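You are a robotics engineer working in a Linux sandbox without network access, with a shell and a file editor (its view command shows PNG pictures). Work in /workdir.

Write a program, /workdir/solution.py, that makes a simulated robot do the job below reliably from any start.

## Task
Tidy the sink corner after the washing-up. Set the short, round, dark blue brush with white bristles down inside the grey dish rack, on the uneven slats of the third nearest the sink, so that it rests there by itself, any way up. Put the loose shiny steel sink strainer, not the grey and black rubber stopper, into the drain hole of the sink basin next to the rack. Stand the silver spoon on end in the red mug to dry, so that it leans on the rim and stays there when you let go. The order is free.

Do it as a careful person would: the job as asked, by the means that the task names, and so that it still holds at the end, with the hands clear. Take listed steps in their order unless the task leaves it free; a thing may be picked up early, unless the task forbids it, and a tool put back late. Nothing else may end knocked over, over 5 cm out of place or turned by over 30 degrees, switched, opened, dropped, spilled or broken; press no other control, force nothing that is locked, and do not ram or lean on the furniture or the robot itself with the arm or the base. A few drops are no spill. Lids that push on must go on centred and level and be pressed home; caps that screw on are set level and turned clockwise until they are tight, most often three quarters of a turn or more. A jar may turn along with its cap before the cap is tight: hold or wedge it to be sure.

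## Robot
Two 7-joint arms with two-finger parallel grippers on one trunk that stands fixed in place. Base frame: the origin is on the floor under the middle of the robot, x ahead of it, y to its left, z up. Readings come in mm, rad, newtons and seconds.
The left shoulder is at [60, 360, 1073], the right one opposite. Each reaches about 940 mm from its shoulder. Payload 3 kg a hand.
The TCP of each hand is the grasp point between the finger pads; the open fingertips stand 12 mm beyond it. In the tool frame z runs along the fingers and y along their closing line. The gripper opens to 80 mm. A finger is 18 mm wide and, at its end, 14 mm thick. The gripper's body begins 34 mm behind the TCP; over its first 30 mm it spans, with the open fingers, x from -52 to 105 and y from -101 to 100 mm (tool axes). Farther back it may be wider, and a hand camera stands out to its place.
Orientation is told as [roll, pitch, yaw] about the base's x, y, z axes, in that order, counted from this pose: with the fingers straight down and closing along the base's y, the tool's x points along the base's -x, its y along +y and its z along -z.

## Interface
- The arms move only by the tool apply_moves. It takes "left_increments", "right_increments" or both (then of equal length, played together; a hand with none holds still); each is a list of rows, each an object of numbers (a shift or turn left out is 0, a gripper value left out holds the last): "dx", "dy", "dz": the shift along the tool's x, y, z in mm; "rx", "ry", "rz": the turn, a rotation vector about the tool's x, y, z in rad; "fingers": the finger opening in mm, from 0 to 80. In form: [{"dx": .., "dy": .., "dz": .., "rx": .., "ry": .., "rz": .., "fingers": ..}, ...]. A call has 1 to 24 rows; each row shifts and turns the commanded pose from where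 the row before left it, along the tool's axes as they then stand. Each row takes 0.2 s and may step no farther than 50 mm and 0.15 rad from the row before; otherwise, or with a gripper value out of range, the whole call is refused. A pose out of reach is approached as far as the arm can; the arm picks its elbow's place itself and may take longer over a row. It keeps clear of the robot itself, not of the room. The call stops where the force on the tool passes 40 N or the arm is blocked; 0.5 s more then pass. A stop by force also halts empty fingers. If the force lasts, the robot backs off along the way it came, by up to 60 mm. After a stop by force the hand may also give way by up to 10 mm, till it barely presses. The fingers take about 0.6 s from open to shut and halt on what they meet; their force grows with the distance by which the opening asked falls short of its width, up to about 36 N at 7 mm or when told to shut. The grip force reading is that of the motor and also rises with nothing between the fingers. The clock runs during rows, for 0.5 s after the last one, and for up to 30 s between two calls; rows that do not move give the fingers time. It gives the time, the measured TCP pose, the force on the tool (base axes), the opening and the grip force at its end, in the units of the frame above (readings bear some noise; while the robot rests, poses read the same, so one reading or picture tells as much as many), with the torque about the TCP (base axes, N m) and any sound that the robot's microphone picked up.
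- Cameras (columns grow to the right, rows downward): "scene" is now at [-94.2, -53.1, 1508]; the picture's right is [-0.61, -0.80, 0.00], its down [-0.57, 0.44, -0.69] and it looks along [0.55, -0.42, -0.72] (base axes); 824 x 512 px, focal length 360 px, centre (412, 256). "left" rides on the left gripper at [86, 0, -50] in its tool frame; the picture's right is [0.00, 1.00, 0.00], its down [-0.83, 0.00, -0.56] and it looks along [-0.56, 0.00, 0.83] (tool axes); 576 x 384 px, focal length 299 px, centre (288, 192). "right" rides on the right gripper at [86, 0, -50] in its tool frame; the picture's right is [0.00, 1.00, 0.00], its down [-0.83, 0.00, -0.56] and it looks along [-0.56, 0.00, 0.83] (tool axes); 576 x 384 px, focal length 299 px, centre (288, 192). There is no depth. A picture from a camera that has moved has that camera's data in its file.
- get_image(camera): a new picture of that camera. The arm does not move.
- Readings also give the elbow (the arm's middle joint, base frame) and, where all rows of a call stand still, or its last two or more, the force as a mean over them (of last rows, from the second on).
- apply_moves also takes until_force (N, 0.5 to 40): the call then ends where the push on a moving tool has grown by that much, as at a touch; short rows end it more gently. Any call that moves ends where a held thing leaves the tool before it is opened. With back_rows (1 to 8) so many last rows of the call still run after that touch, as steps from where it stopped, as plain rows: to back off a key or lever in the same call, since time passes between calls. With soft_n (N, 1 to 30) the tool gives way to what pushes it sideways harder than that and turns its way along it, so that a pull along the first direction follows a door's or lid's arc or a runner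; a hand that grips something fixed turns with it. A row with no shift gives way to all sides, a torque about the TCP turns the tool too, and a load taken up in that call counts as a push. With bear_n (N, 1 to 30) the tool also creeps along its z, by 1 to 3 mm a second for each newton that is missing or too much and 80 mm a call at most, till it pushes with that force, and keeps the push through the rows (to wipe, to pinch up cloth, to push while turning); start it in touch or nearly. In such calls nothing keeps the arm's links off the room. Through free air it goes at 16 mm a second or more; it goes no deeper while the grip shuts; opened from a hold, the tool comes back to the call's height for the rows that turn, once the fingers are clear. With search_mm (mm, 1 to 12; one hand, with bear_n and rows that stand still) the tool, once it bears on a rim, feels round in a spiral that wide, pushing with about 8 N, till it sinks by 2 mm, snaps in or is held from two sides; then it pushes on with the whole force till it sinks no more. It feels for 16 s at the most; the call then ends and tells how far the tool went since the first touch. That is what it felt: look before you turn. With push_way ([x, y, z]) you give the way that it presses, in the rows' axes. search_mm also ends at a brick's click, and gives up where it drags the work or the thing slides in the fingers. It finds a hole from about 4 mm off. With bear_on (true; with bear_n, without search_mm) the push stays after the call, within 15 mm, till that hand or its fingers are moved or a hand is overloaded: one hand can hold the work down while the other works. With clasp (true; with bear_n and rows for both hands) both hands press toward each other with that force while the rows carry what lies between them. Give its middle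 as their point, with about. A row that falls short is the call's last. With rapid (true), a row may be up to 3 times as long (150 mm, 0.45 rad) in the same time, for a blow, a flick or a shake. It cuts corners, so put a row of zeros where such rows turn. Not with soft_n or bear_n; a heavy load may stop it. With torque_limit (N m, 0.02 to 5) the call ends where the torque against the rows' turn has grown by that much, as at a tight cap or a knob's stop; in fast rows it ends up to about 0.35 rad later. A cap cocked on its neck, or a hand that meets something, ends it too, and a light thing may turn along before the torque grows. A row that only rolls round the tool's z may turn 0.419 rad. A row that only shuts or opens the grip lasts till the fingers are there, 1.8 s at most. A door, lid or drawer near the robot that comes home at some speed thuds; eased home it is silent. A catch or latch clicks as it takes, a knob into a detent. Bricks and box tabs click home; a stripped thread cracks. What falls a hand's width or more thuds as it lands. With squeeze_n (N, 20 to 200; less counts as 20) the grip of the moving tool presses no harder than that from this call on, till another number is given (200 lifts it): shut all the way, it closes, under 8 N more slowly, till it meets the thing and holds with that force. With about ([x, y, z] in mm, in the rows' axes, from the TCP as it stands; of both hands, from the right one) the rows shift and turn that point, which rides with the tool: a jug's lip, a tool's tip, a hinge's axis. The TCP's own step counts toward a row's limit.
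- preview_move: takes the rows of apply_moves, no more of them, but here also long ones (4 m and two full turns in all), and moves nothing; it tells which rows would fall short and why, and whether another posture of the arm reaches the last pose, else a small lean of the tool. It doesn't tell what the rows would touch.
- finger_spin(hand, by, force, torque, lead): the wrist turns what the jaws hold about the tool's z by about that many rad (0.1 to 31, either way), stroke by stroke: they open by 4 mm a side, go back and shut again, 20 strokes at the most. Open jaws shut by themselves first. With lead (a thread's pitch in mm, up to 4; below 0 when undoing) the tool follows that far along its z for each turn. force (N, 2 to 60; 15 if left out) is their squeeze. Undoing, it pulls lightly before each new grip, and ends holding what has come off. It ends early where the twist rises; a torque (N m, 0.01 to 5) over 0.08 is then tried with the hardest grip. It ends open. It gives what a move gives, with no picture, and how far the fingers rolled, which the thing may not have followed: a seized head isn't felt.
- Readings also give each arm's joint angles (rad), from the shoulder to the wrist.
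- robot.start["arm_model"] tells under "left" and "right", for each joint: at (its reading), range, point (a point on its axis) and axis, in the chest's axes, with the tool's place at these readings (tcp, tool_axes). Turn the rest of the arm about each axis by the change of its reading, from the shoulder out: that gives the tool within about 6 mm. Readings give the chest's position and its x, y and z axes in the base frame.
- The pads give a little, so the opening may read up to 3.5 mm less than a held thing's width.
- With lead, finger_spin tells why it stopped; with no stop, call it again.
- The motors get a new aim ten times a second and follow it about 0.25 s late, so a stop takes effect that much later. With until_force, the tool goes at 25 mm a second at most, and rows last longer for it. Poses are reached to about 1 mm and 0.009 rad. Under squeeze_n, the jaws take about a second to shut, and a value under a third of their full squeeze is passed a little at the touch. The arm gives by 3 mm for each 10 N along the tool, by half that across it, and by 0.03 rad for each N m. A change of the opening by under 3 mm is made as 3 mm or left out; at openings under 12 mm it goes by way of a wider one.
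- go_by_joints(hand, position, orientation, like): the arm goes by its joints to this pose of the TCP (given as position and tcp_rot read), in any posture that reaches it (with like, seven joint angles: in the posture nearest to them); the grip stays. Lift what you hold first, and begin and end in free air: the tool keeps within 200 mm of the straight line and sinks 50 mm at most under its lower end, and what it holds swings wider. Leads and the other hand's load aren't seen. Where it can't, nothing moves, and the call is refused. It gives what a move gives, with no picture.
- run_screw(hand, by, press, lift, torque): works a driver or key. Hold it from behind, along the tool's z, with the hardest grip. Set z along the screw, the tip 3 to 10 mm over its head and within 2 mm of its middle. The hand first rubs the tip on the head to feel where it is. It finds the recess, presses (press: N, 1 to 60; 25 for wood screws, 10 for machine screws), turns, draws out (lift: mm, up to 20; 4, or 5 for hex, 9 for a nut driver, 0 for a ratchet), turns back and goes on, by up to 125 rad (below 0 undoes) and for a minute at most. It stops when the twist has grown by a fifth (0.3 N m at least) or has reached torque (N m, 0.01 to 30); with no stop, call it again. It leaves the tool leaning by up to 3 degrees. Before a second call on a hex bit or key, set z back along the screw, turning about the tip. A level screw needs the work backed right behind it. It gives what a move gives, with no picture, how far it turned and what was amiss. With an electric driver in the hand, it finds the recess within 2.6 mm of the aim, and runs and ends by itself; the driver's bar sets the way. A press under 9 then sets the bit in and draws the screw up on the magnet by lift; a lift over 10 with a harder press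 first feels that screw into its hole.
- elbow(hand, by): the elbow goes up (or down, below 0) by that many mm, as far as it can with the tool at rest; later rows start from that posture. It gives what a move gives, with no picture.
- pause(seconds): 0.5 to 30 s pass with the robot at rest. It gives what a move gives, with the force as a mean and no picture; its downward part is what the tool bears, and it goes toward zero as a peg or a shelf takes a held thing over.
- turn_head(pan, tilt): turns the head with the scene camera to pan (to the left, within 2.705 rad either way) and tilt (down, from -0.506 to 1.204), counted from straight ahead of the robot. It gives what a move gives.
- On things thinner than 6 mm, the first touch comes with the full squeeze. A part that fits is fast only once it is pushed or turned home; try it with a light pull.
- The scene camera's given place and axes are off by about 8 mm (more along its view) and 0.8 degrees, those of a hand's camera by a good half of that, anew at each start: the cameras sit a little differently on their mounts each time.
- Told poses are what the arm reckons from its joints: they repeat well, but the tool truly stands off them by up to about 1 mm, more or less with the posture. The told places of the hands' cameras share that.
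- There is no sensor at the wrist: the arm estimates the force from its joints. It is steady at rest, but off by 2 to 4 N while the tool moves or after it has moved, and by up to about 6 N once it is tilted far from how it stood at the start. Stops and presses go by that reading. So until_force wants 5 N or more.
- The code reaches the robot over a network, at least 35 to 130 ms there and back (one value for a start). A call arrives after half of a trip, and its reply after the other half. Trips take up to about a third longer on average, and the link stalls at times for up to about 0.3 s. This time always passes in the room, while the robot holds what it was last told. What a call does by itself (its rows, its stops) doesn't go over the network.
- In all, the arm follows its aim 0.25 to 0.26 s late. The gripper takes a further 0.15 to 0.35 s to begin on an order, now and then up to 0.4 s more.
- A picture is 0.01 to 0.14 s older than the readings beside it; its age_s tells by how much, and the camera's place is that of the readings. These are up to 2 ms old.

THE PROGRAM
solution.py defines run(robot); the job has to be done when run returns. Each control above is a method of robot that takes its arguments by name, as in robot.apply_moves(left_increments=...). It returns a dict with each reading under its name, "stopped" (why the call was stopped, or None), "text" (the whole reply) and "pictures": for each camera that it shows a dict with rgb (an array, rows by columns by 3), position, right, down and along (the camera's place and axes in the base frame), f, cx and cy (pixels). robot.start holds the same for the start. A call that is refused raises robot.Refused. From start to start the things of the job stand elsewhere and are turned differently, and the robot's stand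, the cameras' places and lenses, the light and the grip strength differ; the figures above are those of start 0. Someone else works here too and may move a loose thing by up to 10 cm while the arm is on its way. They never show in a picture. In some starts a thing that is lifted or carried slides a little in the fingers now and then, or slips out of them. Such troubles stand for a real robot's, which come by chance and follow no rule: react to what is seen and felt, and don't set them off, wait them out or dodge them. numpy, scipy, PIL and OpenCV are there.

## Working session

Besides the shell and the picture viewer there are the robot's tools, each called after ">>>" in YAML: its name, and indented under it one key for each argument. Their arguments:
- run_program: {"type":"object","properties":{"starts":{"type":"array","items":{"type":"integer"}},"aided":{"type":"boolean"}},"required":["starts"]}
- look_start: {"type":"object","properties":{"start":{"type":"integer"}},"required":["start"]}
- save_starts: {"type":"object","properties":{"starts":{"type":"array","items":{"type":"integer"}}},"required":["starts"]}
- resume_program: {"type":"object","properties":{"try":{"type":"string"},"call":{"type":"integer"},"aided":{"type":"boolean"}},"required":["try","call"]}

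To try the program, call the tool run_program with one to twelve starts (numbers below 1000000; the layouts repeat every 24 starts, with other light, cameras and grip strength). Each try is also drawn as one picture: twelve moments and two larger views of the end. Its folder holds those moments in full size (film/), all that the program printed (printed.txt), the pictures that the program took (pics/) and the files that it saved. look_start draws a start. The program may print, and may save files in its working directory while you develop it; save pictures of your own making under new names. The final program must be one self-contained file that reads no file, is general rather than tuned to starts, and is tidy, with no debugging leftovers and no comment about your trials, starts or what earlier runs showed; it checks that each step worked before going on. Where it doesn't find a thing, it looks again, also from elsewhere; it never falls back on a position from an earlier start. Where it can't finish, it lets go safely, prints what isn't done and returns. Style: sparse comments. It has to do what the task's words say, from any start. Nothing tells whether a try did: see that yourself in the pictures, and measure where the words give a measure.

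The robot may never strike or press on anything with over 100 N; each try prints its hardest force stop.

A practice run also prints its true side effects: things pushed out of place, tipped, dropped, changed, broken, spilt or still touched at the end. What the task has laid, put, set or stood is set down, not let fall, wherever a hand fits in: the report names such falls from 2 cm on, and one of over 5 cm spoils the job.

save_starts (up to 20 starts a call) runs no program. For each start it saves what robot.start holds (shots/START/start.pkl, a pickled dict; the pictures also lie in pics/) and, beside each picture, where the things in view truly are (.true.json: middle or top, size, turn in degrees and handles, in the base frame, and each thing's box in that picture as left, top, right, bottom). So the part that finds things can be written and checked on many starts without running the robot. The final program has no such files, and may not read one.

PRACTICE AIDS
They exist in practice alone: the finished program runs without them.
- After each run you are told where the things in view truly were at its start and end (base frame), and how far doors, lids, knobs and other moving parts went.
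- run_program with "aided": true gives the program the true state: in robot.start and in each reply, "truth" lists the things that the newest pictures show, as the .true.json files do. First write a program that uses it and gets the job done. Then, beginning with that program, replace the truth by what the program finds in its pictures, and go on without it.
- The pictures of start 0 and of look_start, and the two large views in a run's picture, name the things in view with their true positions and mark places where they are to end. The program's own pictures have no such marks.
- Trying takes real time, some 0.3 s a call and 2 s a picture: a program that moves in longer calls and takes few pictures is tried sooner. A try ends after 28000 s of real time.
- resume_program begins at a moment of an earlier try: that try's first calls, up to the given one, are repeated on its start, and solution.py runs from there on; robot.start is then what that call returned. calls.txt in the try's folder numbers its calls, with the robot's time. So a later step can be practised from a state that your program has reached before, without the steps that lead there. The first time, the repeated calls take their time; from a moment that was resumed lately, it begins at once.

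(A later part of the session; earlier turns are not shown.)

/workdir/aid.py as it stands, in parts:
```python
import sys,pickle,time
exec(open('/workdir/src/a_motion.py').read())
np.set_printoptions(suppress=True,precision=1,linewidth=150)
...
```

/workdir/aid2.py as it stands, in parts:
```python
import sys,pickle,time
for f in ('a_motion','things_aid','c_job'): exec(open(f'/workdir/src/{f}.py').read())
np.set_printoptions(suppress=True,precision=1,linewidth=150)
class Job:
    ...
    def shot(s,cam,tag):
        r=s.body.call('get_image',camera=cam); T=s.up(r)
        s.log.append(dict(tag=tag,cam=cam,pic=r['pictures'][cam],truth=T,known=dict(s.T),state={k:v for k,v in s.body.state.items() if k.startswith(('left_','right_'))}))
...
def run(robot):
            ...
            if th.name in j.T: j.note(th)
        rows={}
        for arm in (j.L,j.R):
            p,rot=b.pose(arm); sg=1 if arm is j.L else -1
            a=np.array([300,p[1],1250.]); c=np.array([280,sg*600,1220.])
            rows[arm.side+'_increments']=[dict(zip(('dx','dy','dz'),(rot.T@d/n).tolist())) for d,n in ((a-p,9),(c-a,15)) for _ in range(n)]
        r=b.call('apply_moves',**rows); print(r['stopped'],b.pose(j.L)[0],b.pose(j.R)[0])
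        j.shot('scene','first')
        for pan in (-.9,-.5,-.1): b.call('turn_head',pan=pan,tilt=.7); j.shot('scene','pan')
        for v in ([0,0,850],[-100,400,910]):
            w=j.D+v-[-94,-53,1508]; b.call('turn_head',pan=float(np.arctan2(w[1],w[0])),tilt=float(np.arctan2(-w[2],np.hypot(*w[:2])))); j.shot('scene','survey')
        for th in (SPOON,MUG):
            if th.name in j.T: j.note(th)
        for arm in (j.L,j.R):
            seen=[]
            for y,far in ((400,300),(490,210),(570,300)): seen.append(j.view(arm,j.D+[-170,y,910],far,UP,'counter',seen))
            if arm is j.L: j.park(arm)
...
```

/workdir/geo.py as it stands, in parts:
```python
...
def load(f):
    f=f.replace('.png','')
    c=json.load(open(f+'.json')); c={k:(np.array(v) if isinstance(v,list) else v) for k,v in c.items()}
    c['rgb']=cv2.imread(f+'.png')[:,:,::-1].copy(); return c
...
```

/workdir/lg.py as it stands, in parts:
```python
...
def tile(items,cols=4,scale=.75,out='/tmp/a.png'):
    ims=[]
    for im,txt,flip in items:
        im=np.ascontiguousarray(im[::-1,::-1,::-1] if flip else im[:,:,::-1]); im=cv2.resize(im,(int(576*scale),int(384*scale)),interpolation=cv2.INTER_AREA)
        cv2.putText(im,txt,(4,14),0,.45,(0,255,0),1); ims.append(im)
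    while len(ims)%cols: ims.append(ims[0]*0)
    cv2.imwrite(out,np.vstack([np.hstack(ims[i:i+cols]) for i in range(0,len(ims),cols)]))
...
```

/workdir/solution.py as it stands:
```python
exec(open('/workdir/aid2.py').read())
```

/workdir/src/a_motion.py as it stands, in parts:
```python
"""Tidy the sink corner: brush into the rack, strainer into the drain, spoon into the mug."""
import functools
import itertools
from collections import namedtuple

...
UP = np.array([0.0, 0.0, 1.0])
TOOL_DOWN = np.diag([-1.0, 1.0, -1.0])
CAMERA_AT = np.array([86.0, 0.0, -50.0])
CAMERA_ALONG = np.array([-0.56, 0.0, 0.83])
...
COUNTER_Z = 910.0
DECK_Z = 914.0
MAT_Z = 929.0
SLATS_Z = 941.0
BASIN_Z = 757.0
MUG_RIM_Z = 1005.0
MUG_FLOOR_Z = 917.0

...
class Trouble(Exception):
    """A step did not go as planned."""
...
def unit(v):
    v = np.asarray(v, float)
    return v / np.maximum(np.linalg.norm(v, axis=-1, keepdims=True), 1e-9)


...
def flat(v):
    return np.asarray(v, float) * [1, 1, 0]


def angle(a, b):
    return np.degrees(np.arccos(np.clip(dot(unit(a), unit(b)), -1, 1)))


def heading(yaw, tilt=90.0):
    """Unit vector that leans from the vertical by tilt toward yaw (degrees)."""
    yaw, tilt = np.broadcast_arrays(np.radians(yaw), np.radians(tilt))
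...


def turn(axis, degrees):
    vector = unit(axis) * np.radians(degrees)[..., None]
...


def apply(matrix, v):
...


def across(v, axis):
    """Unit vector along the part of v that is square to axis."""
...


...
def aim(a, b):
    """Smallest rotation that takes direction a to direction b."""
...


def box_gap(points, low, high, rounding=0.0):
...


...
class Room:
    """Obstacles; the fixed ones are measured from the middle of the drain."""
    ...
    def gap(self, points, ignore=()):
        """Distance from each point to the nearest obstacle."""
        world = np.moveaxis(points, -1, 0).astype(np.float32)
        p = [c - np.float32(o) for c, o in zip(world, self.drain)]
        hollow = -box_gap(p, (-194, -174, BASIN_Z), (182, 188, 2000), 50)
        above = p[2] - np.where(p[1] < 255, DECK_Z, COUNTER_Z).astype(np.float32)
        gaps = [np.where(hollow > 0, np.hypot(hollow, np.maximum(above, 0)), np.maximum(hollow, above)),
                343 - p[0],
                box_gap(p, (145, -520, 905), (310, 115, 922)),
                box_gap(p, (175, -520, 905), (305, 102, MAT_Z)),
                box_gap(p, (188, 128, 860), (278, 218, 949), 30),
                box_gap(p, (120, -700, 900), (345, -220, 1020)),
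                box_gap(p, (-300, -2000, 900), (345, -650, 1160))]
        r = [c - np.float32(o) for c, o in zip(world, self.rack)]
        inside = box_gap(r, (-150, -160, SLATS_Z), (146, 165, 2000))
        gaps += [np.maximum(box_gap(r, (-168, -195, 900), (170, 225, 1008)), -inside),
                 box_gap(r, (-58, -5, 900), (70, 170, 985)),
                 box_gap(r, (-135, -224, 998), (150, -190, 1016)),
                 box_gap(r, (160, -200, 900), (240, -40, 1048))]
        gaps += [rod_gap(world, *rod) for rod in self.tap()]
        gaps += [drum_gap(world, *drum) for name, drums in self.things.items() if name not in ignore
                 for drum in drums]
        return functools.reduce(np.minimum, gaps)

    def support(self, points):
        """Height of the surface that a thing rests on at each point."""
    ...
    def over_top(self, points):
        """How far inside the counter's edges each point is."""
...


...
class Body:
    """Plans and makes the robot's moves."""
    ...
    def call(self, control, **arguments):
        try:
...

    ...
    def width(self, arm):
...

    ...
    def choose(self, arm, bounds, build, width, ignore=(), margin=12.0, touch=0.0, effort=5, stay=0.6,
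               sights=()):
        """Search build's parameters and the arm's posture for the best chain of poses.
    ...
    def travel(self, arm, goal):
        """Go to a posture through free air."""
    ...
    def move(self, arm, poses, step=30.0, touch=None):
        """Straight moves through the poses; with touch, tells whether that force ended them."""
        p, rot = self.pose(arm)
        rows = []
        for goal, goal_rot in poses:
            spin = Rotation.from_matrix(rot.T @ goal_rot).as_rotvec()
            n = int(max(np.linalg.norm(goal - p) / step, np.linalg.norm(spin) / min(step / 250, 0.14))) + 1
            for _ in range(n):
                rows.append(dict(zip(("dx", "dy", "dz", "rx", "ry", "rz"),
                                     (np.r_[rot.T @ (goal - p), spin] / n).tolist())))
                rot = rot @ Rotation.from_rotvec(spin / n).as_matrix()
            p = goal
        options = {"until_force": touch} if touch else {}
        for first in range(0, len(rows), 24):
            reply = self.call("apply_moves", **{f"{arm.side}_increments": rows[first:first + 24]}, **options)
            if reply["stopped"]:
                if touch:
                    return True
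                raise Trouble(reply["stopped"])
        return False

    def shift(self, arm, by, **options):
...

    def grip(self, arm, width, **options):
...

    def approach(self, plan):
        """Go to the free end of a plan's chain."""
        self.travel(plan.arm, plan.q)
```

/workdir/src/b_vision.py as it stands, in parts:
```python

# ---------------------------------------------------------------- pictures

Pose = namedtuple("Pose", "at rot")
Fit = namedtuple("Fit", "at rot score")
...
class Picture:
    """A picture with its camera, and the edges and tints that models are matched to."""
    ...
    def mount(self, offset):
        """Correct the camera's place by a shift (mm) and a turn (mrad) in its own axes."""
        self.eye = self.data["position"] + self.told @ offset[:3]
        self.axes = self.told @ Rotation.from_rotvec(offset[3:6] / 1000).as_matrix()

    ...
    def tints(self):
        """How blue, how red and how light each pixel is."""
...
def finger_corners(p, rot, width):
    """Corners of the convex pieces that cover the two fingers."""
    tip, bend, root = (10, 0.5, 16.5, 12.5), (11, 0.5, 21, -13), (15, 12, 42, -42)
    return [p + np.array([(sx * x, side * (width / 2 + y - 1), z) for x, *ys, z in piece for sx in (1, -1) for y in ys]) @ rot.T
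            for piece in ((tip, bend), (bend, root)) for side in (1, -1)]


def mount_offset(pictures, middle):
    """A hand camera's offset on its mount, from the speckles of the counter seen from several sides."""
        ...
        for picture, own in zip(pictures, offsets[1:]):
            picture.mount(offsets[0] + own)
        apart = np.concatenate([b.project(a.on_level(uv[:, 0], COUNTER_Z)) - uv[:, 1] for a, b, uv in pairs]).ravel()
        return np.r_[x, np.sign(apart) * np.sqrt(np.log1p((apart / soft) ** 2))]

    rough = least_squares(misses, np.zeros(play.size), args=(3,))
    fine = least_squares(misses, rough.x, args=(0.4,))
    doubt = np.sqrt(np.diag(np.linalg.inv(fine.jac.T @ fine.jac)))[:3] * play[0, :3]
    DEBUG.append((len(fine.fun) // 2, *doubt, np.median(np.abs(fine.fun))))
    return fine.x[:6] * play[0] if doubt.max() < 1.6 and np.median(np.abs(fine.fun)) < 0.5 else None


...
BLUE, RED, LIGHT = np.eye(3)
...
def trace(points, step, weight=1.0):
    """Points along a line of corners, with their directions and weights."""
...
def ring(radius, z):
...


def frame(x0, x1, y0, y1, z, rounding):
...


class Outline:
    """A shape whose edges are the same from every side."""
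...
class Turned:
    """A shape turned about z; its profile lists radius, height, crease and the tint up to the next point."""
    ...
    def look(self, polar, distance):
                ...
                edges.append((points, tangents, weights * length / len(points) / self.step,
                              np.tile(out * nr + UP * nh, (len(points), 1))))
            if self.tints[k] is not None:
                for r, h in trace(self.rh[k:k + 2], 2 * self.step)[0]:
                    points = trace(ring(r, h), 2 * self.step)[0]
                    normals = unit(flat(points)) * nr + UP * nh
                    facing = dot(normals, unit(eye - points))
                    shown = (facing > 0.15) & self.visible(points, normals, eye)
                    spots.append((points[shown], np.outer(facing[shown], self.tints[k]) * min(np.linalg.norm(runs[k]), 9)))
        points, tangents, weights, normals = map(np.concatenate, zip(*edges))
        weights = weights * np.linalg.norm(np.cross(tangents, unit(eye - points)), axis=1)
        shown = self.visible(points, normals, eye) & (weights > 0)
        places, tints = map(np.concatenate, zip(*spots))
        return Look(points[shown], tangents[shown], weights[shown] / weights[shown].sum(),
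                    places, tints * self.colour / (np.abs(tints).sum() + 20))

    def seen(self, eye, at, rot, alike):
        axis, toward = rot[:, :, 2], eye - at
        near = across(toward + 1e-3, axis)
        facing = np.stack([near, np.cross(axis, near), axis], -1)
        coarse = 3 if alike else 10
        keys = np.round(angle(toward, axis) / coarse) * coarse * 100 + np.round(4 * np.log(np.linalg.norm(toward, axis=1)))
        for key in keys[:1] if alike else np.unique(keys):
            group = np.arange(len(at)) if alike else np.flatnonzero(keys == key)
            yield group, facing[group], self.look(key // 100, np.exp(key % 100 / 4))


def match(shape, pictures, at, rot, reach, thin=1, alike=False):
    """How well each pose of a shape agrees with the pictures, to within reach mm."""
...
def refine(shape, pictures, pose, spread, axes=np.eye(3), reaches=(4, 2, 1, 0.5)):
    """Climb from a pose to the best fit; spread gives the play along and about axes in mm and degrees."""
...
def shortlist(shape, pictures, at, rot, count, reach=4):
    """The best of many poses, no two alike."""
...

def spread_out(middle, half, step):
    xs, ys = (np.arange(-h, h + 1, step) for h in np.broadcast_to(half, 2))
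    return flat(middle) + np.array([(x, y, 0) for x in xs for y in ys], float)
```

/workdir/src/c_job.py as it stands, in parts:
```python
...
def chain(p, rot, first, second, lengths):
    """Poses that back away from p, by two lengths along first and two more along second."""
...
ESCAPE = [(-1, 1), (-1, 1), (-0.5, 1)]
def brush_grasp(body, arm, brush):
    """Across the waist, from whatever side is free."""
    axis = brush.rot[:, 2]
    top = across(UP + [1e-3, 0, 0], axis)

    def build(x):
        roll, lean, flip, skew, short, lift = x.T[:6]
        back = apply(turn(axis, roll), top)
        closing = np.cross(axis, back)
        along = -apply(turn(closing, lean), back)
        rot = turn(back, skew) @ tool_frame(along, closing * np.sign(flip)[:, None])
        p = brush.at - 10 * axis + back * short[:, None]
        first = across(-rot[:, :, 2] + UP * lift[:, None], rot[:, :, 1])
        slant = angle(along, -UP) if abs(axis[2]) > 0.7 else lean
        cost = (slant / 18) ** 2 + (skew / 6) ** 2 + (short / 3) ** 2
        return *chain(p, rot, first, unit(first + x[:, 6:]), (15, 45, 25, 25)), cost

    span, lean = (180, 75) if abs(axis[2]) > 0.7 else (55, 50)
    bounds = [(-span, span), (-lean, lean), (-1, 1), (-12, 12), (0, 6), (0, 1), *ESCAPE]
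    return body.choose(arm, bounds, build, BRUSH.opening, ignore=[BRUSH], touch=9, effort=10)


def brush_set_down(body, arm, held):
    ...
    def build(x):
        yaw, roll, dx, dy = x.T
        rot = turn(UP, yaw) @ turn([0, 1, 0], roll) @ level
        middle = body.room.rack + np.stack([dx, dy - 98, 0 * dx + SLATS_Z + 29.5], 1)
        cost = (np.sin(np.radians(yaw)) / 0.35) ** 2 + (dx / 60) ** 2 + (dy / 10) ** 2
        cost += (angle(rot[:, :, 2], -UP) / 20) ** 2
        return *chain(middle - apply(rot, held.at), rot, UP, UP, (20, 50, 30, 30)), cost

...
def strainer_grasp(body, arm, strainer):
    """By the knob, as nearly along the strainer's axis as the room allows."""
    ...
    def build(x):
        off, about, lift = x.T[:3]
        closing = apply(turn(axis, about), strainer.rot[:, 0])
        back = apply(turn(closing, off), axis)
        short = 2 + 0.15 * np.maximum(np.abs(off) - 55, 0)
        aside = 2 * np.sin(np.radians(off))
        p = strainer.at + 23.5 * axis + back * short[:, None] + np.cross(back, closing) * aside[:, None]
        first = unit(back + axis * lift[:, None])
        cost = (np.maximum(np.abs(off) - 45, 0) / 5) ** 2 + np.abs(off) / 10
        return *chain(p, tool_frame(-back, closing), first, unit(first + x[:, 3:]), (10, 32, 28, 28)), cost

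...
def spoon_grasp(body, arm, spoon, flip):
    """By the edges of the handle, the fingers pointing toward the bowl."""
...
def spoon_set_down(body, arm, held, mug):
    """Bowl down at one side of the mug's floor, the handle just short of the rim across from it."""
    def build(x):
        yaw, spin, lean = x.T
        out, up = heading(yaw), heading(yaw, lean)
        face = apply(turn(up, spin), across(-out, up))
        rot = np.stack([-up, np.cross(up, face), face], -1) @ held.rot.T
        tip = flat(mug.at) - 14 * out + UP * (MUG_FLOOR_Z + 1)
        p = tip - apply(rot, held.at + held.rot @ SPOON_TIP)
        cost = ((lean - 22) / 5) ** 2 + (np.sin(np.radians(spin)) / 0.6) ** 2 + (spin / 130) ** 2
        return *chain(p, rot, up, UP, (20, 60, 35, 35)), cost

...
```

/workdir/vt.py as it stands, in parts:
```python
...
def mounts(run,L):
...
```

```bash
cd /workdir && cp -r src src_aided && sed -i 's#/workdir/src/#/workdir/src_aided/#' aid2.py && python - <<'E'
import re
a=open('src/a_motion.py').read()
a=a.replace('import functools\n','import contextlib\nimport functools\n')
a=a.replace("BASIN_Z = 757.0\n","BASIN_Z = 757.0\nDRAIN_Z = 745.0\n")
a=a.replace("MUG_RIM_Z = 1005.0\n","")
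a=a.replace("                box_gap(p, (188, 128, 860), (278, 218, 949), 30),\n","")
a=a.replace('''    def approach(self, plan):
        """Go to the free end of a plan's chain."""
        self.travel(plan.arm, plan.q)
''','''    @contextlib.contextmanager
    def close_in(self, plan):
        """Go to the free end of a plan's chain, and back out along it whatever happens."""
        self.travel(plan.arm, plan.q)
        try:
            yield
        finally:
            for _ in range(3):
                inmost = plan.poses[0][0]
                out = np.linalg.norm(self.pose(plan.arm)[0] - inmost) + 3
                with contextlib.suppress(Trouble):
                    self.move(plan.arm, [pose for pose in plan.poses if np.linalg.norm(pose[0] - inmost) > out], 15)
''')
open('src/a_motion.py','w').write(a)
b=open('src/b_vision.py').read()
b=b.replace("    DEBUG.append((len(fine.fun) // 2, *doubt, np.median(np.abs(fine.fun))))\n","")
b=b.replace("doubt.max() < 1.6","doubt.max() < 2")
b=b.replace('''    return [p + np.array([(sx * x, side * (width / 2 + y - 1), z) for x, *ys, z in piece for sx in (1, -1) for y in ys]) @ rot.T
            for piece in ((tip, bend), (bend, root)) for side in (1, -1)]
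''','''    pieces = [np.array([(sx * x, width / 2 + y - 1, z) for x, *ys, z in piece for sx in (1, -1) for y in ys])
              for piece in ((tip, bend), (bend, root))]
    return [p + (piece * [1, side, 1]) @ rot.T for piece in pieces for side in (1, -1)]
''')
b=b.replace('''                    spots.append((points[shown], np.outer(facing[shown], self.tints[k]) * min(np.linalg.norm(runs[k]), 9)))
''','''                    tints = np.outer(facing[shown], self.tints[k]) * min(np.linalg.norm(runs[k]), 9)
                    spots.append((points[shown], tints))
''')
b=b.replace('''        keys = np.round(angle(toward, axis) / coarse) * coarse * 100 + np.round(4 * np.log(np.linalg.norm(toward, axis=1)))
''','''        keys = np.round(angle(toward, axis) / coarse) * coarse * 100
        keys += np.round(4 * np.log(np.linalg.norm(toward, axis=1)))
''')
b=b.replace('''def spread_out(middle, half, step):
    xs, ys = (np.arange(-h, h + 1, step) for h in np.broadcast_to(half, 2))
    return flat(middle) + np.array([(x, y, 0) for x in xs for y in ys], float)
''','''def search(shape, pictures, at, rot, play, reach=3.5, finest=0.5, count=5):
    """The best fits that many poses lead to, the best one first."""
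    reaches = np.geomspace(reach, finest, 4)
    fits = [refine(shape, pictures, pose, np.array(play), reaches=reaches)
            for pose in shortlist(shape, pictures, at, rot, count, reach)]
    return sorted(fits, key=lambda fit: -fit.score)


def spread_out(middle, half, step):
    xs, ys = (np.arange(-h, h + 1, step) for h in np.broadcast_to(half, 2))
    return middle + np.array([(x, y, 0) for x in xs for y in ys], float)


def each_with_each(places, rots):
    return np.repeat(places, len(rots), 0), np.tile(rots, (len(places), 1, 1))
''')
open('src/b_vision.py','w').write(b)
E
cat > src/things.py <<'E'


# ---------------------------------------------------------------- the kitchen and its things

KITCHEN_SHAPE = Outline(
    [trace([(343, -600, 105), (343, 885, 105), (343, 885, 0), (-294, 875, 0), (-294, -600, 0)], 20, 0.7),
     trace([(343, 700, 0), (343, 885, 0)], 20),
     trace(frame(-242, 290, -620, 250, 2, 30)[7:21], 20), trace(frame(-200, 190, -180, 195, 0, 60), 20),
     trace(ring(60, -152), 12), trace(ring(43, -155), 12)],
    [(343, y, 75) for y in range(-180, 860, 60)] + [(243, -189, z) for z in range(60, 300, 20)],
    [-0.3 * LIGHT] * 30)
DRAIN_SHAPE = Outline(
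    [trace(ring(r, z), 5) for r, z in ((63.5, 14.5), (57.5, 14.5), (43, 10.5), (24, -16.5), (4, -17.5))])
RACK_SHAPE = Outline(
    [trace([(x, -160, z), (x, 175, z)], 12, 2) for x, z in ((-165, 57), (-153, -4.5), (168, 57))]
    + [trace([(-150, y, 47.5), (150, y, 47.5)], 12, 2) for y in (-187, 203)]
    + [trace([(-120, y + d, -0.5), (120, y + d, -0.5)], 24) for y in range(-158, -10, 28) for d in (0, 8)])
BRUSH_SHAPE = Turned(
    [(0, -55, 0, BLUE), (10, -53.5, 0, BLUE), (16.5, -50, 0, BLUE), (19, -44.5, 0), (19, -41.5, 0.5, BLUE),
     (27, -41, 0, BLUE), (29.3, -38, 0, BLUE), (29.3, -32, 0.7, -LIGHT), (24, -17, 0, -LIGHT),
     (22.5, -10, 0, -LIGHT), (23, -4, 0.7, LIGHT), (27, -2.5, 0, LIGHT), (29.5, 3, 0, LIGHT),
     (29.5, 10, 0, LIGHT), (27, 15, 0.7), (22, 16.5, 0), (0, 17, 0)], 3.5, 0.6)
STRAINER_SHAPE = Turned(
    [(0, -28.5, 0), (3, -28.5, 0), (3, -7, 0, -LIGHT), (14, -6.3, 0, -LIGHT), (21, -3.5, 0, -LIGHT),
     (24, -1, 0.8), (23, 0.5, 0), (33, 3.5, 0), (36.8, 6.5, 0), (37.6, 10, 0), (38, 19.5, 0), (39.2, 20.7, 1),
     (37, 21.2, 0.6), (36.4, 8.8, 0.8), (24, 2, 0), (2.5, 1, 0), (2.5, 19.3, 0), (6.5, 20.5, 0),
     (7.9, 23.5, 2.5), (6, 26.5, 0), (0, 28, 0)], 3.5, 0.1)
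STOPPER_SHAPE = Turned(
    [(0, -19, 0), (38, -19, 0), (38, -9, 0), (42, -7.5, 0.5), (42, -3, 1, LIGHT), (33, 6, 1, -LIGHT),
     (29, 12, 0, -LIGHT), (22, 15, 0.5), (20, 17.5, 0.3, -LIGHT), (13, 16, 1), (13, 7, 0), (0, 7, 0)], 4, 0.5)
MUG_SHAPE = Turned(
    [(0, -47, 0), (33, -47, 0.5, RED), (37.5, -41, 0, RED), (39, -20, 0, RED), (39.3, 46, 0), (39, 47.5, 1),
     (36, 47.5, 0.6, -RED), (33.5, -40, 0.4), (0, -40, 0)], 5, 0.7)
HANDLE_SHAPE = Outline(
    [trace([(42, y, 33), (60, y, 36), (73, y, 22)], 5) for y in (-7, 7)],
    [(48, 0, 31), (60, 0, 31), (70, 0, 20), (70, 0, 5), (62, 0, -10), (48, 0, -22)], [RED] * 6)
SPOON_SIDE = np.array(
    [(-95, 0, -6.5), (-92, 5.3, -7), (-80, 6, -7.5), (-70, 5.7, -7.3), (-50, 5.1, -4.5), (-25, 3.8, 0.2),
     (0, 2.6, 4.9), (15, 2.2, 7.6), (26, 2.7, 7.2), (33, 4.1, 6), (38, 10.6, 5.2), (46, 16.4, 4.2),
     (56, 19.4, 4), (65, 19.5, 4), (76, 17.5, 4.3), (86, 12.5, 5.2), (92, 6.8, 5.6), (94, 0, 5.5)])
SPOON_SHAPE = Outline([trace(SPOON_SIDE * [1, side, 1], 4) for side in (1, -1)])

SPOON_TIP = np.array([94.5, 0.0, 3.0])
KNOB = np.array([0.0, 0.0, 23.5])
SEATED_Z = 735.0
LEANING_Z = 755.0


@dataclass(eq=False)
class Thing:
    """A loose thing, in its own axes."""
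    name: str
    shape: object
    sure: float             # the score from which a fit counts
    play: tuple             # how far a fit may stray from a resting pose, in mm and degrees
    rests: list             # the height of its middle, its tilt and the step in yaw, for each way it can rest
    drums: list             # its bulk as an obstacle
    balls: list = ()        # its bulk as a load
    opening: float = 0
    widths: tuple = ()      # the grip's readings while it is held
    squeeze: float = 40
    swing: float = 0        # how far it may pivot between the fingers

    def solids(self, pose):
        return [(pose.at + pose.rot @ middle, pose.rot @ axis, *size) for middle, axis, *size in self.drums]

    def bulk(self, pose):
        balls = np.array(self.balls, float)
        return np.c_[pose.at + balls[:, :3] @ pose.rot.T, balls[:, 3]]

    def resting(self, places):
        poses = [each_with_each(places + UP * height, turn(UP, np.arange(0, 360, step)) @ turn([0, 1, 0], tilt))
                 for height, tilt, step in self.rests]
        return map(np.concatenate, zip(*poses))


BRUSH = Thing("brush", BRUSH_SHAPE, 0.55, (5, 5, 5, 10, 10, 10), [(29, 90, 20), (55, 0, 360), (48, 180, 360)],
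              [((0, 0, -5), UP, 31, 50)], [(0, 0, z, 32) for z in (-28, 0, 22)], 74, (36, 66))
STRAINER = Thing("strainer", STRAINER_SHAPE, 0.28, (5, 5, 5, 10, 10, 10), [(22, 44, 24), (27, 162, 24)],
                 [((0, 0, 8), UP, 40, 15), ((0, 0, 0), UP, 8, 28)], [(0, 0, 8, 41), (0, 0, -22, 8)],
                 24, (9, 19), swing=48)
SPOON = Thing("spoon", SPOON_SHAPE, 0.25, (5, 5, 0.7, 1.5, 1.5, 4), [(9, 0, 6), (8, 184, 6)],
              [((0, 0, 0), (1, 0, 0), 10, 95), ((64, 0, 0), UP, 30, 8)],
              [(x, 0, 0, r) for x, r in ((-88, 10), (-60, 8), (0, 10), (30, 12), (55, 21), (75, 21))],
              24, (3.5, 14), squeeze=20, swing=30)
MUG = Thing("mug", MUG_SHAPE, 0.36, (5, 5, 1, 0, 0, 0), [(47.5, 0, 360)],
            [((0, 0, 0), UP, 40, 48), ((56, 0, 5), (0, 1, 0), 30, 8)])
STOPPER = Thing("stopper", STOPPER_SHAPE, 0.42, (5, 5, 3, 3, 3, 0), [(16, 0, 360)], [((0, 0, 0), UP, 45, 19)])


def in_drain(drain):
    """The strainer's poses from seated to leaning in the drain."""
    places = np.vstack([spread_out(drain + UP * z, 12, 4) for z in np.arange(SEATED_Z, LEANING_Z + 6, 5)])
    axes = [heading(np.arange(0, 360, 1000 / max(tilt, 1)), tilt) for tilt in (0.1, 11, 22, 33, 44)]
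    return each_with_each(places, aim(UP, np.vstack(axes)))


def standing(up, toward, spin):
    """The spoon's axes with its handle along up and its hollow turned by spin from toward."""
    face = apply(turn(up, spin), across(toward, up))
    return np.stack([-up, np.cross(up, face), face], -1)


def in_mug(mug):
    """The spoon's poses when it leans on the mug's rim."""
    yaw, spin, lean, out = np.array(list(itertools.product(
        range(0, 360, 6), range(0, 360, 90), (30, 34, 38), (22, 26, 30, 34)))).T
    return mug.at + heading(yaw) * out[:, None] + 35 * UP, standing(heading(yaw, lean), -heading(yaw), spin)
E
sed -i 's/^from collections import namedtuple/from collections import namedtuple\nfrom dataclasses import dataclass/' src/a_motion.py
python - <<'E'
c=open('/workdir/src/c_job.py').read()
c=c.replace('''        roll, lean, flip, skew, short, lift = x.T[:6]
''','''        roll, lean, flip, skew, lift = x.T[:5]
''').replace('''        p = brush.at - 10 * axis + back * short[:, None]
''','''        short = np.maximum(29 + 19 * np.abs(np.sin(np.radians(lean))) - 34 * np.cos(np.radians(lean)), -1.5)
        p = brush.at - 11 * axis + back * np.minimum(short, 6)[:, None]
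''').replace("(skew / 6) ** 2 + (short / 3) ** 2","(skew / 6) ** 2 + (np.clip(short, 0, 6) / 3) ** 2").replace("unit(first + x[:, 6:])","unit(first + x[:, 5:])").replace("(-12, 12), (0, 6), (0, 1), *ESCAPE","(-12, 12), (0, 1), *ESCAPE")
c=c.replace("UP, UP, (20, 50, 30, 30)), cost","UP, UP, (30, 55, 25, 25)), cost")
c=c.replace('''        short = 2 + 0.15 * np.maximum(np.abs(off) - 55, 0)
        aside = 2 * np.sin(np.radians(off))
        p = strainer.at + 23.5 * axis + back * short[:, None] + np.cross(back, closing) * aside[:, None]
''','''        sin, cos = np.sin(np.radians(off))[:, None], np.cos(np.radians(off))[:, None]
        short = np.maximum(39.2 * np.abs(sin) - 2.8 * cos - 32, -4)
        p = strainer.at + strainer.rot @ KNOB + back * short + np.cross(back, closing) * 2 * sin
''')
c=c.replace('''        face = apply(turn(up, spin), across(-out, up))
        rot = np.stack([-up, np.cross(up, face), face], -1) @ held.rot.T
''','''        rot = standing(up, -out, spin) @ held.rot.T
''').replace("chain(p, rot, up, UP, (20, 60, 35, 35))","chain(p, rot, unit(UP + 0.16 * out), UP, (25, 70, 35, 30))")
open('/workdir/src/c_job.py','w').write(c)
E
cat > src/d_job.py <<'E'


# ---------------------------------------------------------------- looking

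class Eyes:
    """Takes pictures from good places."""

    def __init__(self, body):
        self.body = body
        self.head = np.array(body.state["pictures"]["scene"]["position"])
        self.mounts = {}

    def picture(self, camera):
        body, arm = self.body, self.body.arms.get(camera)
        data = body.call("get_image", camera=camera)["pictures"][camera]
        fingers = finger_corners(*body.pose(arm), body.width(arm)) if arm else ()
        return Picture(data, self.mounts.get(camera, np.zeros(6)), fingers)

    def glance(self, target):
        x, y, z = target - self.head
        self.body.call("turn_head", pan=float(np.arctan2(y, x)), tilt=float(min(np.arctan2(-z, np.hypot(x, y)), 1.2)))
        return self.picture("scene")

    def view(self, arm, target, distance, way=UP, taken=()):
        """A hand camera's picture of the target, from about that way but apart from those taken."""
        room = self.body.room

        def build(x):
            yaw, tilt, roll, far = x.T
            back = heading(yaw, tilt)
            rot = turn(back, roll) @ aim(CAMERA_ALONG, -back)
            sight = target + back[:, None] * (far[:, None] * np.linspace(0.3, 1, 6))[..., None]
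            cost = (angle(back, way) / 22) ** 2 + ((far - distance) / 25) ** 2
            cost += (np.maximum(25 - room.gap(sight).min(1), 0) / 6) ** 2
            for picture in taken:
                cost += (np.maximum(40 - angle(back, -picture.axes[:, 2]), 0) / 7) ** 2
            return (sight[:, -1] - rot @ CAMERA_AT)[:, None], rot[:, None], cost

        bounds = [(-180, 180), (0, 65), (-180, 180), (0.8 * distance, 1.5 * distance)]
        plan = self.body.choose(arm, bounds, build, 80, margin=30, stay=1.2)
        if plan is None:
            raise Trouble(f"the {arm.side} hand finds no place to look from")
        self.body.travel(arm, plan.q)
        return self.picture(arm.side)

    def views(self, arm, target, distance, way=UP):
        first = self.view(arm, target, distance, way)
        return [first, self.view(arm, target, distance, way, [first])]

    def calibrate(self, arm):
        """Find how the arm's camera sits on its mount; gives the pictures of the counter that it took."""
        middle = self.body.room.drain + [-160, 480, COUNTER_Z]
        pictures, offset = [], None
        for y, distance in ((-80, 300), (10, 210), (90, 300), (-40, 230), (50, 260)):
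            pictures.append(self.view(arm, middle + [-10, y, 0], distance, UP, pictures[-3:]))
            offset = mount_offset(pictures, middle) if len(pictures) > 2 else None
            if offset is not None:
                break
        self.mounts[arm.side] = np.zeros(6) if offset is None else offset
        for picture in pictures:
            picture.mount(self.mounts[arm.side])
        return pictures


# ---------------------------------------------------------------- the job

STATIONS = np.array([(225, 0, MAT_Z), (-170, 370, COUNTER_Z), (-170, 620, COUNTER_Z), (0, 0, BASIN_Z),
                     (105, 400, SLATS_Z), (-230, 100, DECK_Z), (50, 770, COUNTER_Z)])
NO_TURN = np.eye(3)[None]
Load = namedtuple("Load", "thing grasp held")


class Job:
    def __init__(self, robot):
        self.body = Body(robot)
        self.eyes = Eyes(self.body)
        self.room = None
        self.arm = None
        self.load = None
        self.places = {}
        self.checked = {}

    # ------------------------------------------------------------ getting ready

    def clear_view(self):
        """Draw both hands back and out to the sides."""
        rows = {}
        for arm, side in zip(self.body.arms.values(), (-1, 1)):
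            p, rot = self.body.pose(arm)
            back, out = np.array([300, p[1], 1250]), np.array([280, 600 * side, 1220])
            rows[f"{arm.side}_increments"] = [dict(zip(("dx", "dy", "dz"), (rot.T @ leg / n).tolist()))
                                              for leg, n in ((back - p, 9), (out - back, 15)) for _ in range(n)]
        self.body.call("apply_moves", **rows)

    def find_kitchen(self):
        pictures = [self.eyes.picture("scene")]
        poses = each_with_each(spread_out(np.array([600, -350, COUNTER_Z]), (300, 600), 10), NO_TURN)
        for y in (-100, 400, -600):
            pictures.append(self.eyes.glance(np.array([600, y, COUNTER_Z])))
            fit = search(KITCHEN_SHAPE, pictures, *poses, (20, 20, 15, 1, 1, 1), 12, 3)[0]
            if fit.score > 0.5:
                self.room = self.body.room = Room(fit.at)
                return
        raise Trouble("the sink was not found")

    def find_fixture(self, name, shape, middle, distance, half, sure):
        pictures = []
        for _ in range(3):
            pictures += self.eyes.views(self.arm, middle, distance)
            poses = each_with_each(spread_out(middle, half, 3), NO_TURN)
            fit = search(shape, pictures, *poses, (2, 2, 1, 0, 0, 1), 2)[0]
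            if fit.score > sure:
                return flat(fit.at)
        raise Trouble(f"the {name} was not found")

    def survey(self):
        self.clear_view()
        self.find_kitchen()
        room = self.room
        counter = room.drain + [-100, 450, COUNTER_Z]
        self.spot(MUG, [self.eyes.glance(counter)], counter, (200, 420))
        self.use(self.body.arms["right"])
        room.drain = self.find_fixture("drain", DRAIN_SHAPE, room.drain + UP * DRAIN_Z, 240, 51, 0.3)
        room.rack = self.find_fixture("rack", RACK_SHAPE, Room(room.drain).rack + UP * SLATS_Z, 330, 99, 0.3)
        ledge = room.drain + [220, 40, MAT_Z]
        pictures = self.eyes.views(self.arm, ledge, 340)
        for thing in (STOPPER, BRUSH, STRAINER):
            self.spot(thing, pictures, ledge, (110, 220))

    def park(self):
        """Move the working arm out of the other's way and the head's view."""
        if self.arm is None:
            return
        side = [1, 1 if self.arm.side == "left" else -1, 1]

        def build(x):
            cost = ((x[:, :3] - [280, 600, 1200]) ** 2).sum(1) / 100 ** 2 + (x[:, 3] / 60) ** 2
            return (x[:, :3] * side)[:, None], (turn(UP, x[:, 3]) @ TOOL_DOWN)[:, None], cost

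        sights = [(self.eyes.head, self.room.drain + station) for station in STATIONS[:4]]
        bounds = [(150, 420), (450, 800), (1120, 1320), (-90, 90)]
        plan = self.body.choose(self.arm, bounds, build, 80, margin=50, sights=sights)
        if plan is None:
            raise Trouble(f"no place to park the {self.arm.side} arm")
        self.body.travel(self.arm, plan.q)
        self.arm = None

    def use(self, arm):
        if arm is not self.arm:
            self.park()
            self.arm = arm
        if arm.side not in self.eyes.mounts:
            pictures = self.eyes.calibrate(arm)
            if SPOON not in self.places:
                self.spot(SPOON, pictures, self.room.drain + [-170, 540, COUNTER_Z], (120, 300))

    def look_at(self, target, distance, way=UP):
        """Two pictures from the nearer hand."""
        self.use(min(self.body.arms.values(),
                     key=lambda arm: np.linalg.norm(flat(target - arm.shoulder)) - 300 * (arm is self.arm)))
        if self.body.width(self.arm) < 70:
            self.body.grip(self.arm, 80)
        return self.eyes.views(self.arm, target, distance, way)

    # ------------------------------------------------------------ finding things

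    def note(self, thing, pose):
        self.places[thing] = pose
        self.room.things[thing] = thing.solids(pose)

    def seek(self, thing, pictures, middle, half):
        """The best fit of a thing at rest round the middle."""
        room = self.room
        places = spread_out(middle, half, 6)
        places[:, 2] = room.support(places)
        free = (room.over_top(places) > 0) & (room.gap(places + 25 * UP, ignore=[thing]) > 3)
        free &= np.linalg.norm(flat(places) - room.drain, axis=1) > 70
        if thing is STRAINER and STOPPER in self.places:
            free &= np.linalg.norm(flat(places - self.places[STOPPER].at), axis=1) > 50
        fits = [Fit(middle, np.eye(3), 0)]
        if free.any():
            fits += search(thing.shape, pictures, *thing.resting(places[free]), thing.play)
        if thing is STRAINER and np.linalg.norm(flat(middle) - room.drain) < 150:
            fits += search(thing.shape, pictures, *in_drain(room.drain), np.multiply(thing.play, 0.6), 2)
        if thing is SPOON and MUG in self.places and np.linalg.norm(middle - self.places[MUG].at) < 80:
            fits += search(thing.shape, pictures, *in_mug(self.places[MUG]), (3, 3, 3, 5, 5, 5), 2.5, 0.7)
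        fit = max(fits, key=lambda fit: fit.score)
        if thing is MUG:
            poses = each_with_each(fit.at[None], turn(UP, np.arange(0, 360, 6)))
            fit = fit._replace(rot=poses[1][match(HANDLE_SHAPE, pictures, *poses, 3).argmax()])
        return fit

    def spot(self, thing, pictures, middle, half):
        """Note where the thing seems to be in pictures from afar."""
        fit = self.seek(thing, pictures, middle, half)
        if fit.score > 0.8 * thing.sure:
            self.note(thing, fit)
        return fit.score > 0.8 * thing.sure

    def inspect(self, thing):
        """Measure the thing from close by, round the place where it was noted."""
        doubts = 0
        for _ in range(4):
            last = self.places[thing]
            way = unit(UP + last.rot[:, 2] * (thing is STRAINER and last.rot[2, 2] > 0))
            fit = self.seek(thing, self.look_at(last.at, 190 if thing in (BRUSH, STRAINER) else 230, way), last.at, 114)
            if fit.score > thing.sure:
                self.note(thing, fit)
                if np.linalg.norm(fit.at - last.at) < 60:
                    return True
            else:
                doubts += 1
                if doubts == 2:
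                    break
        return False

    def find(self, thing):
        if thing in self.places and self.inspect(thing):
            return self.places[thing]
        stations = self.room.drain + STATIONS
        last = self.places[thing].at if thing in self.places else stations[1 if thing in (SPOON, MUG) else 0]
        for station in sorted(stations, key=lambda station: np.linalg.norm(flat(station - last))):
            if self.spot(thing, self.look_at(station, 320), station, 198) and self.inspect(thing):
                return self.places[thing]
        raise Trouble(f"the {thing.name} was not found")

    def confirm(self, thing):
        """Make sure that the thing still lies where it was measured."""
        pose, picture = self.places[thing], self.eyes.picture(self.arm.side)
        fit = refine(thing.shape, [picture], pose, np.multiply(thing.play, 0.3), reaches=(1.5, 0.8))
        before = self.checked.get(thing)
        disproved = before is not None and np.linalg.norm(before - pose.at) < 4
        if not disproved and (fit.score < 0.8 * thing.sure or np.linalg.norm(fit.at - pose.at) > 6):
            self.checked[thing] = pose.at
            raise Trouble(f"the {thing.name} is not where it was")

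    # ------------------------------------------------------------ holding things

    def hold(self, thing, grasp, held):
        self.load = Load(thing, grasp, held)
        self.arm.load = thing.bulk(held)

    def let_go(self):
        """Open the fingers and note where the load has gone."""
        thing, _, held = self.load
        p, rot = self.body.pose(self.arm)
        self.load, self.arm.load = None, np.zeros((0, 4))
        self.note(thing, Pose(p + rot @ held.at, rot @ held.rot))
        self.body.grip(self.arm, thing.opening)

    def check_grip(self):
        if not self.load or self.body.width(self.arm) > self.load.thing.widths[0]:
            return
        thing = self.load.thing
        self.let_go()
        below = flat(self.places[thing].at)
        self.note(thing, Pose(below + UP * (self.room.support(below) + thing.rests[0][0]), self.places[thing].rot))
        raise Trouble(f"the {thing.name} has slipped out of the fingers")

    def check_load(self):
        """See how the load sits between the fingers; tells whether that has changed."""
        self.check_grip()
        thing, grasp, held = self.load
        if not thing.swing:
            return False
        p, rot = self.body.pose(self.arm)
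        slides = np.arange(-9, 10, 1.5)
        x = np.array(list(itertools.product(slides, [0], slides, np.linspace(-1, 1, 33) * thing.swing)))
        swing = turn([0, 1, 0], x[:, 3])
        at, turned = apply(swing, held.at) + x[:, :3], swing @ held.rot
        score = match(thing.shape, [self.eyes.picture(self.arm.side)], p + at @ rot.T, rot @ turned, 1.2)
        i = np.argmax(score - 0.02 * ((x / [6, 6, 6, 20]) ** 2).sum(1))
        alike = (np.abs(x) <= [1.5, 0, 1.5, 4]).all(1)
        changed = score[i] > score[alike].max() + 0.07
        if changed:
            self.hold(thing, grasp, Pose(at[i], turned[i]))
        return changed

    def pick(self, thing, grasp):
        if grasp is None:
            raise Trouble(f"no way to take hold of the {thing.name}")
        body, arm = self.body, grasp.arm
        self.use(arm)
        body.grip(arm, thing.opening)
        with body.close_in(grasp):
            self.confirm(thing)
            body.move(arm, grasp.poses[3:1:-1], 15)
            self.confirm(thing)
            p, rot = grasp.poses[0]
            body.move(arm, [grasp.poses[1], (p - 5 * UP * (thing is SPOON), rot)], 4, touch=6)
            if np.linalg.norm(body.pose(arm)[0] - p) > 7:
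                raise Trouble(f"the hand met something on its way to the {thing.name}")
            if thing is SPOON:
                body.shift(arm, UP)
            if not thing.widths[0] < body.grip(arm, 0, squeeze_n=thing.squeeze) < thing.widths[1]:
                body.grip(arm, thing.opening)
                raise Trouble(f"the fingers missed the {thing.name}")
            (p, rot), pose = body.pose(arm), self.places[thing]
            pinched = pose.at + pose.rot @ KNOB * (thing is STRAINER)
            held = Pose(rot.T @ (pose.at - p) - [0, rot[:, 1] @ (pinched - p), 0], rot.T @ pose.rot)
            self.hold(thing, grasp, held)
            del self.room.things[thing]
            body.shift(arm, 12 * UP, step=10)
        self.check_load()

    def lower(self, plan, beyond=10):
        """Down a plan's chain till the load rests; gives how far short of the plan that was."""
        body = self.body
        body.move(plan.arm, plan.poses[3:1:-1], 15)
        self.check_grip()
        (p, rot), (above, _) = plan.poses[:2]
        body.move(plan.arm, [plan.poses[1], (p + beyond * unit(p - above), rot)], 4, touch=6)
        self.check_grip()
        return (body.pose(plan.arm)[0] - p)[2]

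    def put(self, planner, settle, target_moved=lambda: False):
        """Carry the load to its place, planning anew while it or its target shifts."""
        for _ in range(4):
            plan = planner(self.body, self.arm, self.load.held)
            if plan is None:
                raise Trouble(f"no way to set the {self.load.thing.name} down")
            with self.body.close_in(plan):
                if not any([self.check_load(), target_moved()]):
                    return settle(plan)
        raise Trouble(f"the {self.load.thing.name} keeps shifting")

    def put_back(self):
        with self.body.close_in(self.load.grasp):
            self.lower(self.load.grasp)
            self.let_go()

    # ------------------------------------------------------------ the three steps; each tells whether it is done

    def brush(self):
        if not self.load:
            pose = self.find(BRUSH)
            x, y, z = pose.at - self.room.rack
            if abs(x) < 128 and -168 < y < -35 and z < SLATS_Z + 60:
                return True
            self.pick(BRUSH, brush_grasp(self.body, self.arm, pose))

        def settle(plan):
            if self.lower(plan) > 30:
                raise Trouble("the brush met something above the slats")
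            self.let_go()

        self.put(brush_set_down, settle)
        return False

    def strainer(self):
        if not self.load:
            pose = self.find(STRAINER)
            if pose.at[2] < SEATED_Z + 6 and angle(pose.rot[:, 2], UP) < 9:
                return True
            self.pick(STRAINER, strainer_grasp(self.body, self.arm, pose))
        seat = angle(self.load.held.rot[:, 2], -UP) < 25

        def settle(plan):
            short = self.lower(plan)
            if short > 35:
                raise Trouble("the strainer met something above the drain")
            if seat and short > 12:
                self.feel_for_hole(plan)
            self.let_go()

        self.put(functools.partial(strainer_set_down, seat=seat), settle)
        return False

    def feel_for_hole(self, plan):
        """Dab the strainer's pin round about till it sinks into the hole of the drain."""
        body, arm = self.body, self.arm
        (p, rot), seat = body.pose(arm), plan.poses[0][0][2]
        for aside in np.vstack([3 * heading(np.arange(0, 360, 60)), 5.5 * heading(np.arange(15, 360, 30))]):
            body.move(arm, [(body.pose(arm)[0] + 6 * UP, rot), (p + aside + 5 * UP, rot)], 6)
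            body.move(arm, [(flat(p + aside) + UP * (seat - 5), rot)], 2, touch=5)
            if body.pose(arm)[0][2] < seat + 10:
                return

    def spoon(self):
        if not self.load:
            spoon, mug = self.find(SPOON), self.find(MUG)
            if spoon.at[2] > mug.at[2]:
                return True
            self.park()
            self.aim_head_at_mug()
            self.pick(SPOON, self.best_spoon_grasp(spoon, mug))

        def settle(plan):
            if abs(self.lower(plan, 20)) > 18:
                raise Trouble("the spoon did not meet the floor of the mug")
            self.let_go()
            self.body.shift(self.arm, -45 * self.body.pose(self.arm)[1][:, 2], step=15)
            self.body.shift(self.arm, 70 * UP)

        self.put(lambda *known: spoon_set_down(*known, self.places[MUG]), settle, self.mug_moved)
        return False

    def best_spoon_grasp(self, spoon, mug):
        options = [(np.inf, None)]
        for arm, flip in itertools.product(self.body.arms.values(), (1, -1)):
            grasp = spoon_grasp(self.body, arm, spoon, flip)
            if grasp:
                p, rot = grasp.poses[0]
                down = spoon_set_down(self.body, arm, Pose(rot.T @ (spoon.at - p), rot.T @ spoon.rot), mug)
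                options.append((grasp.cost + (down.cost if down else 200), grasp))
        return min(options, key=lambda option: option[0])[1]

    def mug_seen_by_head(self, picture):
        places = spread_out(self.places[MUG].at - UP * MUG.rests[0][0], 132, 6)
        return search(MUG.shape, [picture], *MUG.resting(places), MUG.play, 5, 1.5, 3)[0]

    def aim_head_at_mug(self):
        """Turn the head to the mug and line its camera up with the hand's measure."""
        mug = self.places[MUG]
        self.eyes.mounts.pop("scene", None)
        picture = self.eyes.glance(mug.at)
        error = mug.at - self.mug_seen_by_head(picture).at
        if np.linalg.norm(error) > 40:
            raise Trouble("the mug is not where it was")
        self.eyes.mounts["scene"] = np.r_[error @ picture.told, 0, 0, 0]

    def mug_moved(self):
        mug, fit = self.places[MUG], self.mug_seen_by_head(self.eyes.picture("scene"))
        moved = fit.score > 1.3 * MUG.sure and np.linalg.norm(flat(fit.at - mug.at)) > 8
        if moved:
            self.note(MUG, Pose(flat(fit.at) + UP * mug.at[2], mug.rot))
        return moved

    def attempt(self, step):
        """Repeat a step till it is seen to be done."""
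        for _ in range(9):
            try:
                self.check_grip()
                if step():
                    return True
            except Trouble as trouble:
                print(f"{step.__name__}: {trouble}")
        if self.load:
            with contextlib.suppress(Trouble):
                self.put_back()
        return False


def run(robot):
    job = Job(robot)
    left = {job.brush: "the brush is not in the rack", job.strainer: "the strainer is not in the drain",
            job.spoon: "the spoon is not in the mug"}
    try:
        job.survey()
        for step in list(left):
            if not job.load and job.attempt(step):
                del left[step]
        job.park()
    except Trouble as trouble:
        print(trouble)
    print("Not done: " + "; ".join(left.values()) + "." if left else "Done.")
E
cat > build.py <<'E'
import sys
src=''.join(open(f'/workdir/src/{f}.py').read() for f in ('a_motion','b_vision','things','c_job','d_job'))
open('/workdir/final.py','w').write(src)
if len(sys.argv)>1 and sys.argv[1]=='dev': src+=open('/workdir/devlog.py').read()
open('/workdir/solution.py','w').write(src)
print([i+1 for i,l in enumerate(open('/workdir/final.py')) if len(l)>121], len(src.splitlines()))
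E
cat > devlog.py <<'E'

# ---- development logging
import pickle,time,traceback
np.set_printoptions(suppress=True,precision=1,linewidth=170)
LOG=[]; TR={}; J=[]; OUT=open('dev.txt','w')
def say(*a): print(f"{J[0].body.state['t']:.0f}" if J else '',*a,file=OUT,flush=True)
NAMES={'brush':'palm brush','strainer':'basket strainer','spoon':'spoon','mug':'mug','stopper':'disposer stopper'}
def true(th):
    name=NAMES[th.name]
    if name not in TR: return None
    t=TR[name]; C=np.array(t['centre'])
    if name=='palm brush':
        a=heading(t['yaw']-90) if 60<t['tilt']<120 else UP*(-1 if t['tilt']<60 else 1)
        bt=TR.get('brush soap button')
        if bt and 40<np.linalg.norm(C-bt['centre'])<55: a=unit(C-bt['centre'])
        return Pose(C,aim(UP,a))
    if name=='basket strainer': return Pose(C,aim(UP,unit(np.array(t['handles'][0])-C)))
    if name=='mug': return Pose(C-18.5*heading(t['yaw']),turn(UP,t['yaw']))
    if name=='spoon':
        x=unit(C-t['handles'][0]); return Pose(C,aim(np.array([1.,0,0]),x))
    return Pose(C,np.eye(3))
def err(th,p):
    T=true(th)
    if T is None: return ''
    k=0 if th in (SPOON,MUG) else 2
    return f"err {p.at-T.at} {angle(p.rot[:,k],T.rot[:,k]):.0f}d"
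def wrap(owner,name,after):
    f=getattr(owner,name) if not isinstance(owner,dict) else owner[name]
    def g(*a,**k):
        t=time.process_time()
        try: r=f(*a,**k)
        except Trouble as e:
            if name in('call','confirm','check_grip','route','move'): say('TROUBLE',name,str(e)[:160])
            raise
        after(r,time.process_time()-t,*a,**k); return r
    g.__name__=name
    if isinstance(owner,dict): owner[name]=g
    else: setattr(owner,name,g)
def truth(r):
    if 'truth' in r: TR.update({t['name']+('' if 'centre' in t else '_top'):t for t in r['truth']})
def a_call(r,t,s,control,**k):
    truth(r)
    if r.get('stopped') and 'until_force' not in k: say('stopped',control,r['stopped'][:150])
wrap(Body,'call',a_call)
def a_pic(r,t,s,cam):
    st=[f.name for f in traceback.extract_stack() if f.name not in('g','picture','view','views','run','attempt','<module>','_run')][-4:]
    r.index=len(LOG)
    LOG.append(dict(tag=' '.join(st[:-1]),cam=cam,pic=r.data,mount=s.mounts.get(cam,np.zeros(6)),known=dict(TR),state={k:v for k,v in s.body.state.items() if k.startswith(('left_','right_','t')) and k not in('truth','text')},load=J[0].load and (J[0].load.thing.name,tuple(J[0].load.held)),places={t.name:tuple(p[:2]) for t,p in J[0].places.items()},drain=J[0].room and J[0].room.drain))
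wrap(Eyes,'picture',a_pic)
wrap(Eyes,'calibrate',lambda r,t,s,arm:say('mount',arm.side,len(r),s.mounts[arm.side]))
wrap(Job,'find_kitchen',lambda r,t,s:say('kitchen',s.room.drain))
def a_search(r,t,shape,P,*a,**k):
    for n in ('KITCHEN','DRAIN','RACK'):
        if shape is globals()[n+'_SHAPE']: say(n,[p.index for p in P],r[0].at,round(r[0].score,2),[round(float(f.score),2) for f in r if np.linalg.norm(f.at-r[0].at)>(40 if n[0]=='K' else 8)][:1],f'{t:.1f}s')
wrap(globals(),'search',a_search)
wrap(Job,'seek',lambda r,t,s,th,P,m,h:say('seek',th.name,[p.index for p in P],(r.at-s.room.drain).round(),'tilt',angle(r.rot[:,2],UP).round(),round(r.score,2),err(th,r),f'{t:.1f}s'))
def a_refine(r,t,shape,P,pose,spread,axes=None,reaches=()):
    if tuple(reaches)==(1.5,.8): say('  confirm',P[0].index,round(r.score,2),np.linalg.norm(r.at-pose.at).round(1))
wrap(globals(),'refine',a_refine)
for n in ('confirm','check_grip'): wrap(Job,n,lambda *a,**k:0)
for n in ('route','move'): wrap(Body,n,lambda *a,**k:0)
for n in ('brush_grasp','brush_set_down','strainer_grasp','strainer_set_down','spoon_grasp','spoon_set_down'):
    wrap(globals(),n,lambda r,t,b,arm,*a,n=n,**k:say(' ',n,arm.side[0],*((r.x[:4],'gap',round(r.gap,1),'cost',round(r.cost,1)) if r else ['NONE']),k or ''))
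def a_load(r,t,s):
    th,g,h=s.load; p,R=s.body.pose(s.arm); say('  load',len(LOG)-1,'CHANGED' if r else '',h.at,'w',s.body.width(s.arm),err(th,Pose(p+R@h.at,R@h.rot)) if th.swing else '')
wrap(Job,'check_load',a_load)
wrap(Job,'lower',lambda r,t,s,*a:say('  lowered',round(r,1),'w',s.body.width(s.arm)))
wrap(Job,'feel_for_hole',lambda r,t,s,plan:say('  FELT',s.body.pose(s.arm)[0]-plan.poses[0][0]))
wrap(Job,'mug_seen_by_head',lambda r,t,s,P:say('  head',P.index,r.at-s.places[MUG].at,round(r.score,2)))
_init=Job.__init__
def init(s,robot): _init(s,robot); J[:]=[s]; truth(robot.start)
Job.__init__=init
_run=run
def run(robot):
    try: _run(robot)
    finally:
        say('end'); pickle.dump(dict(log=LOG,D=J[0].room and J[0].room.drain),open('log.pkl','wb'))
E
python build.py dev
```

```text
[] 1542
```

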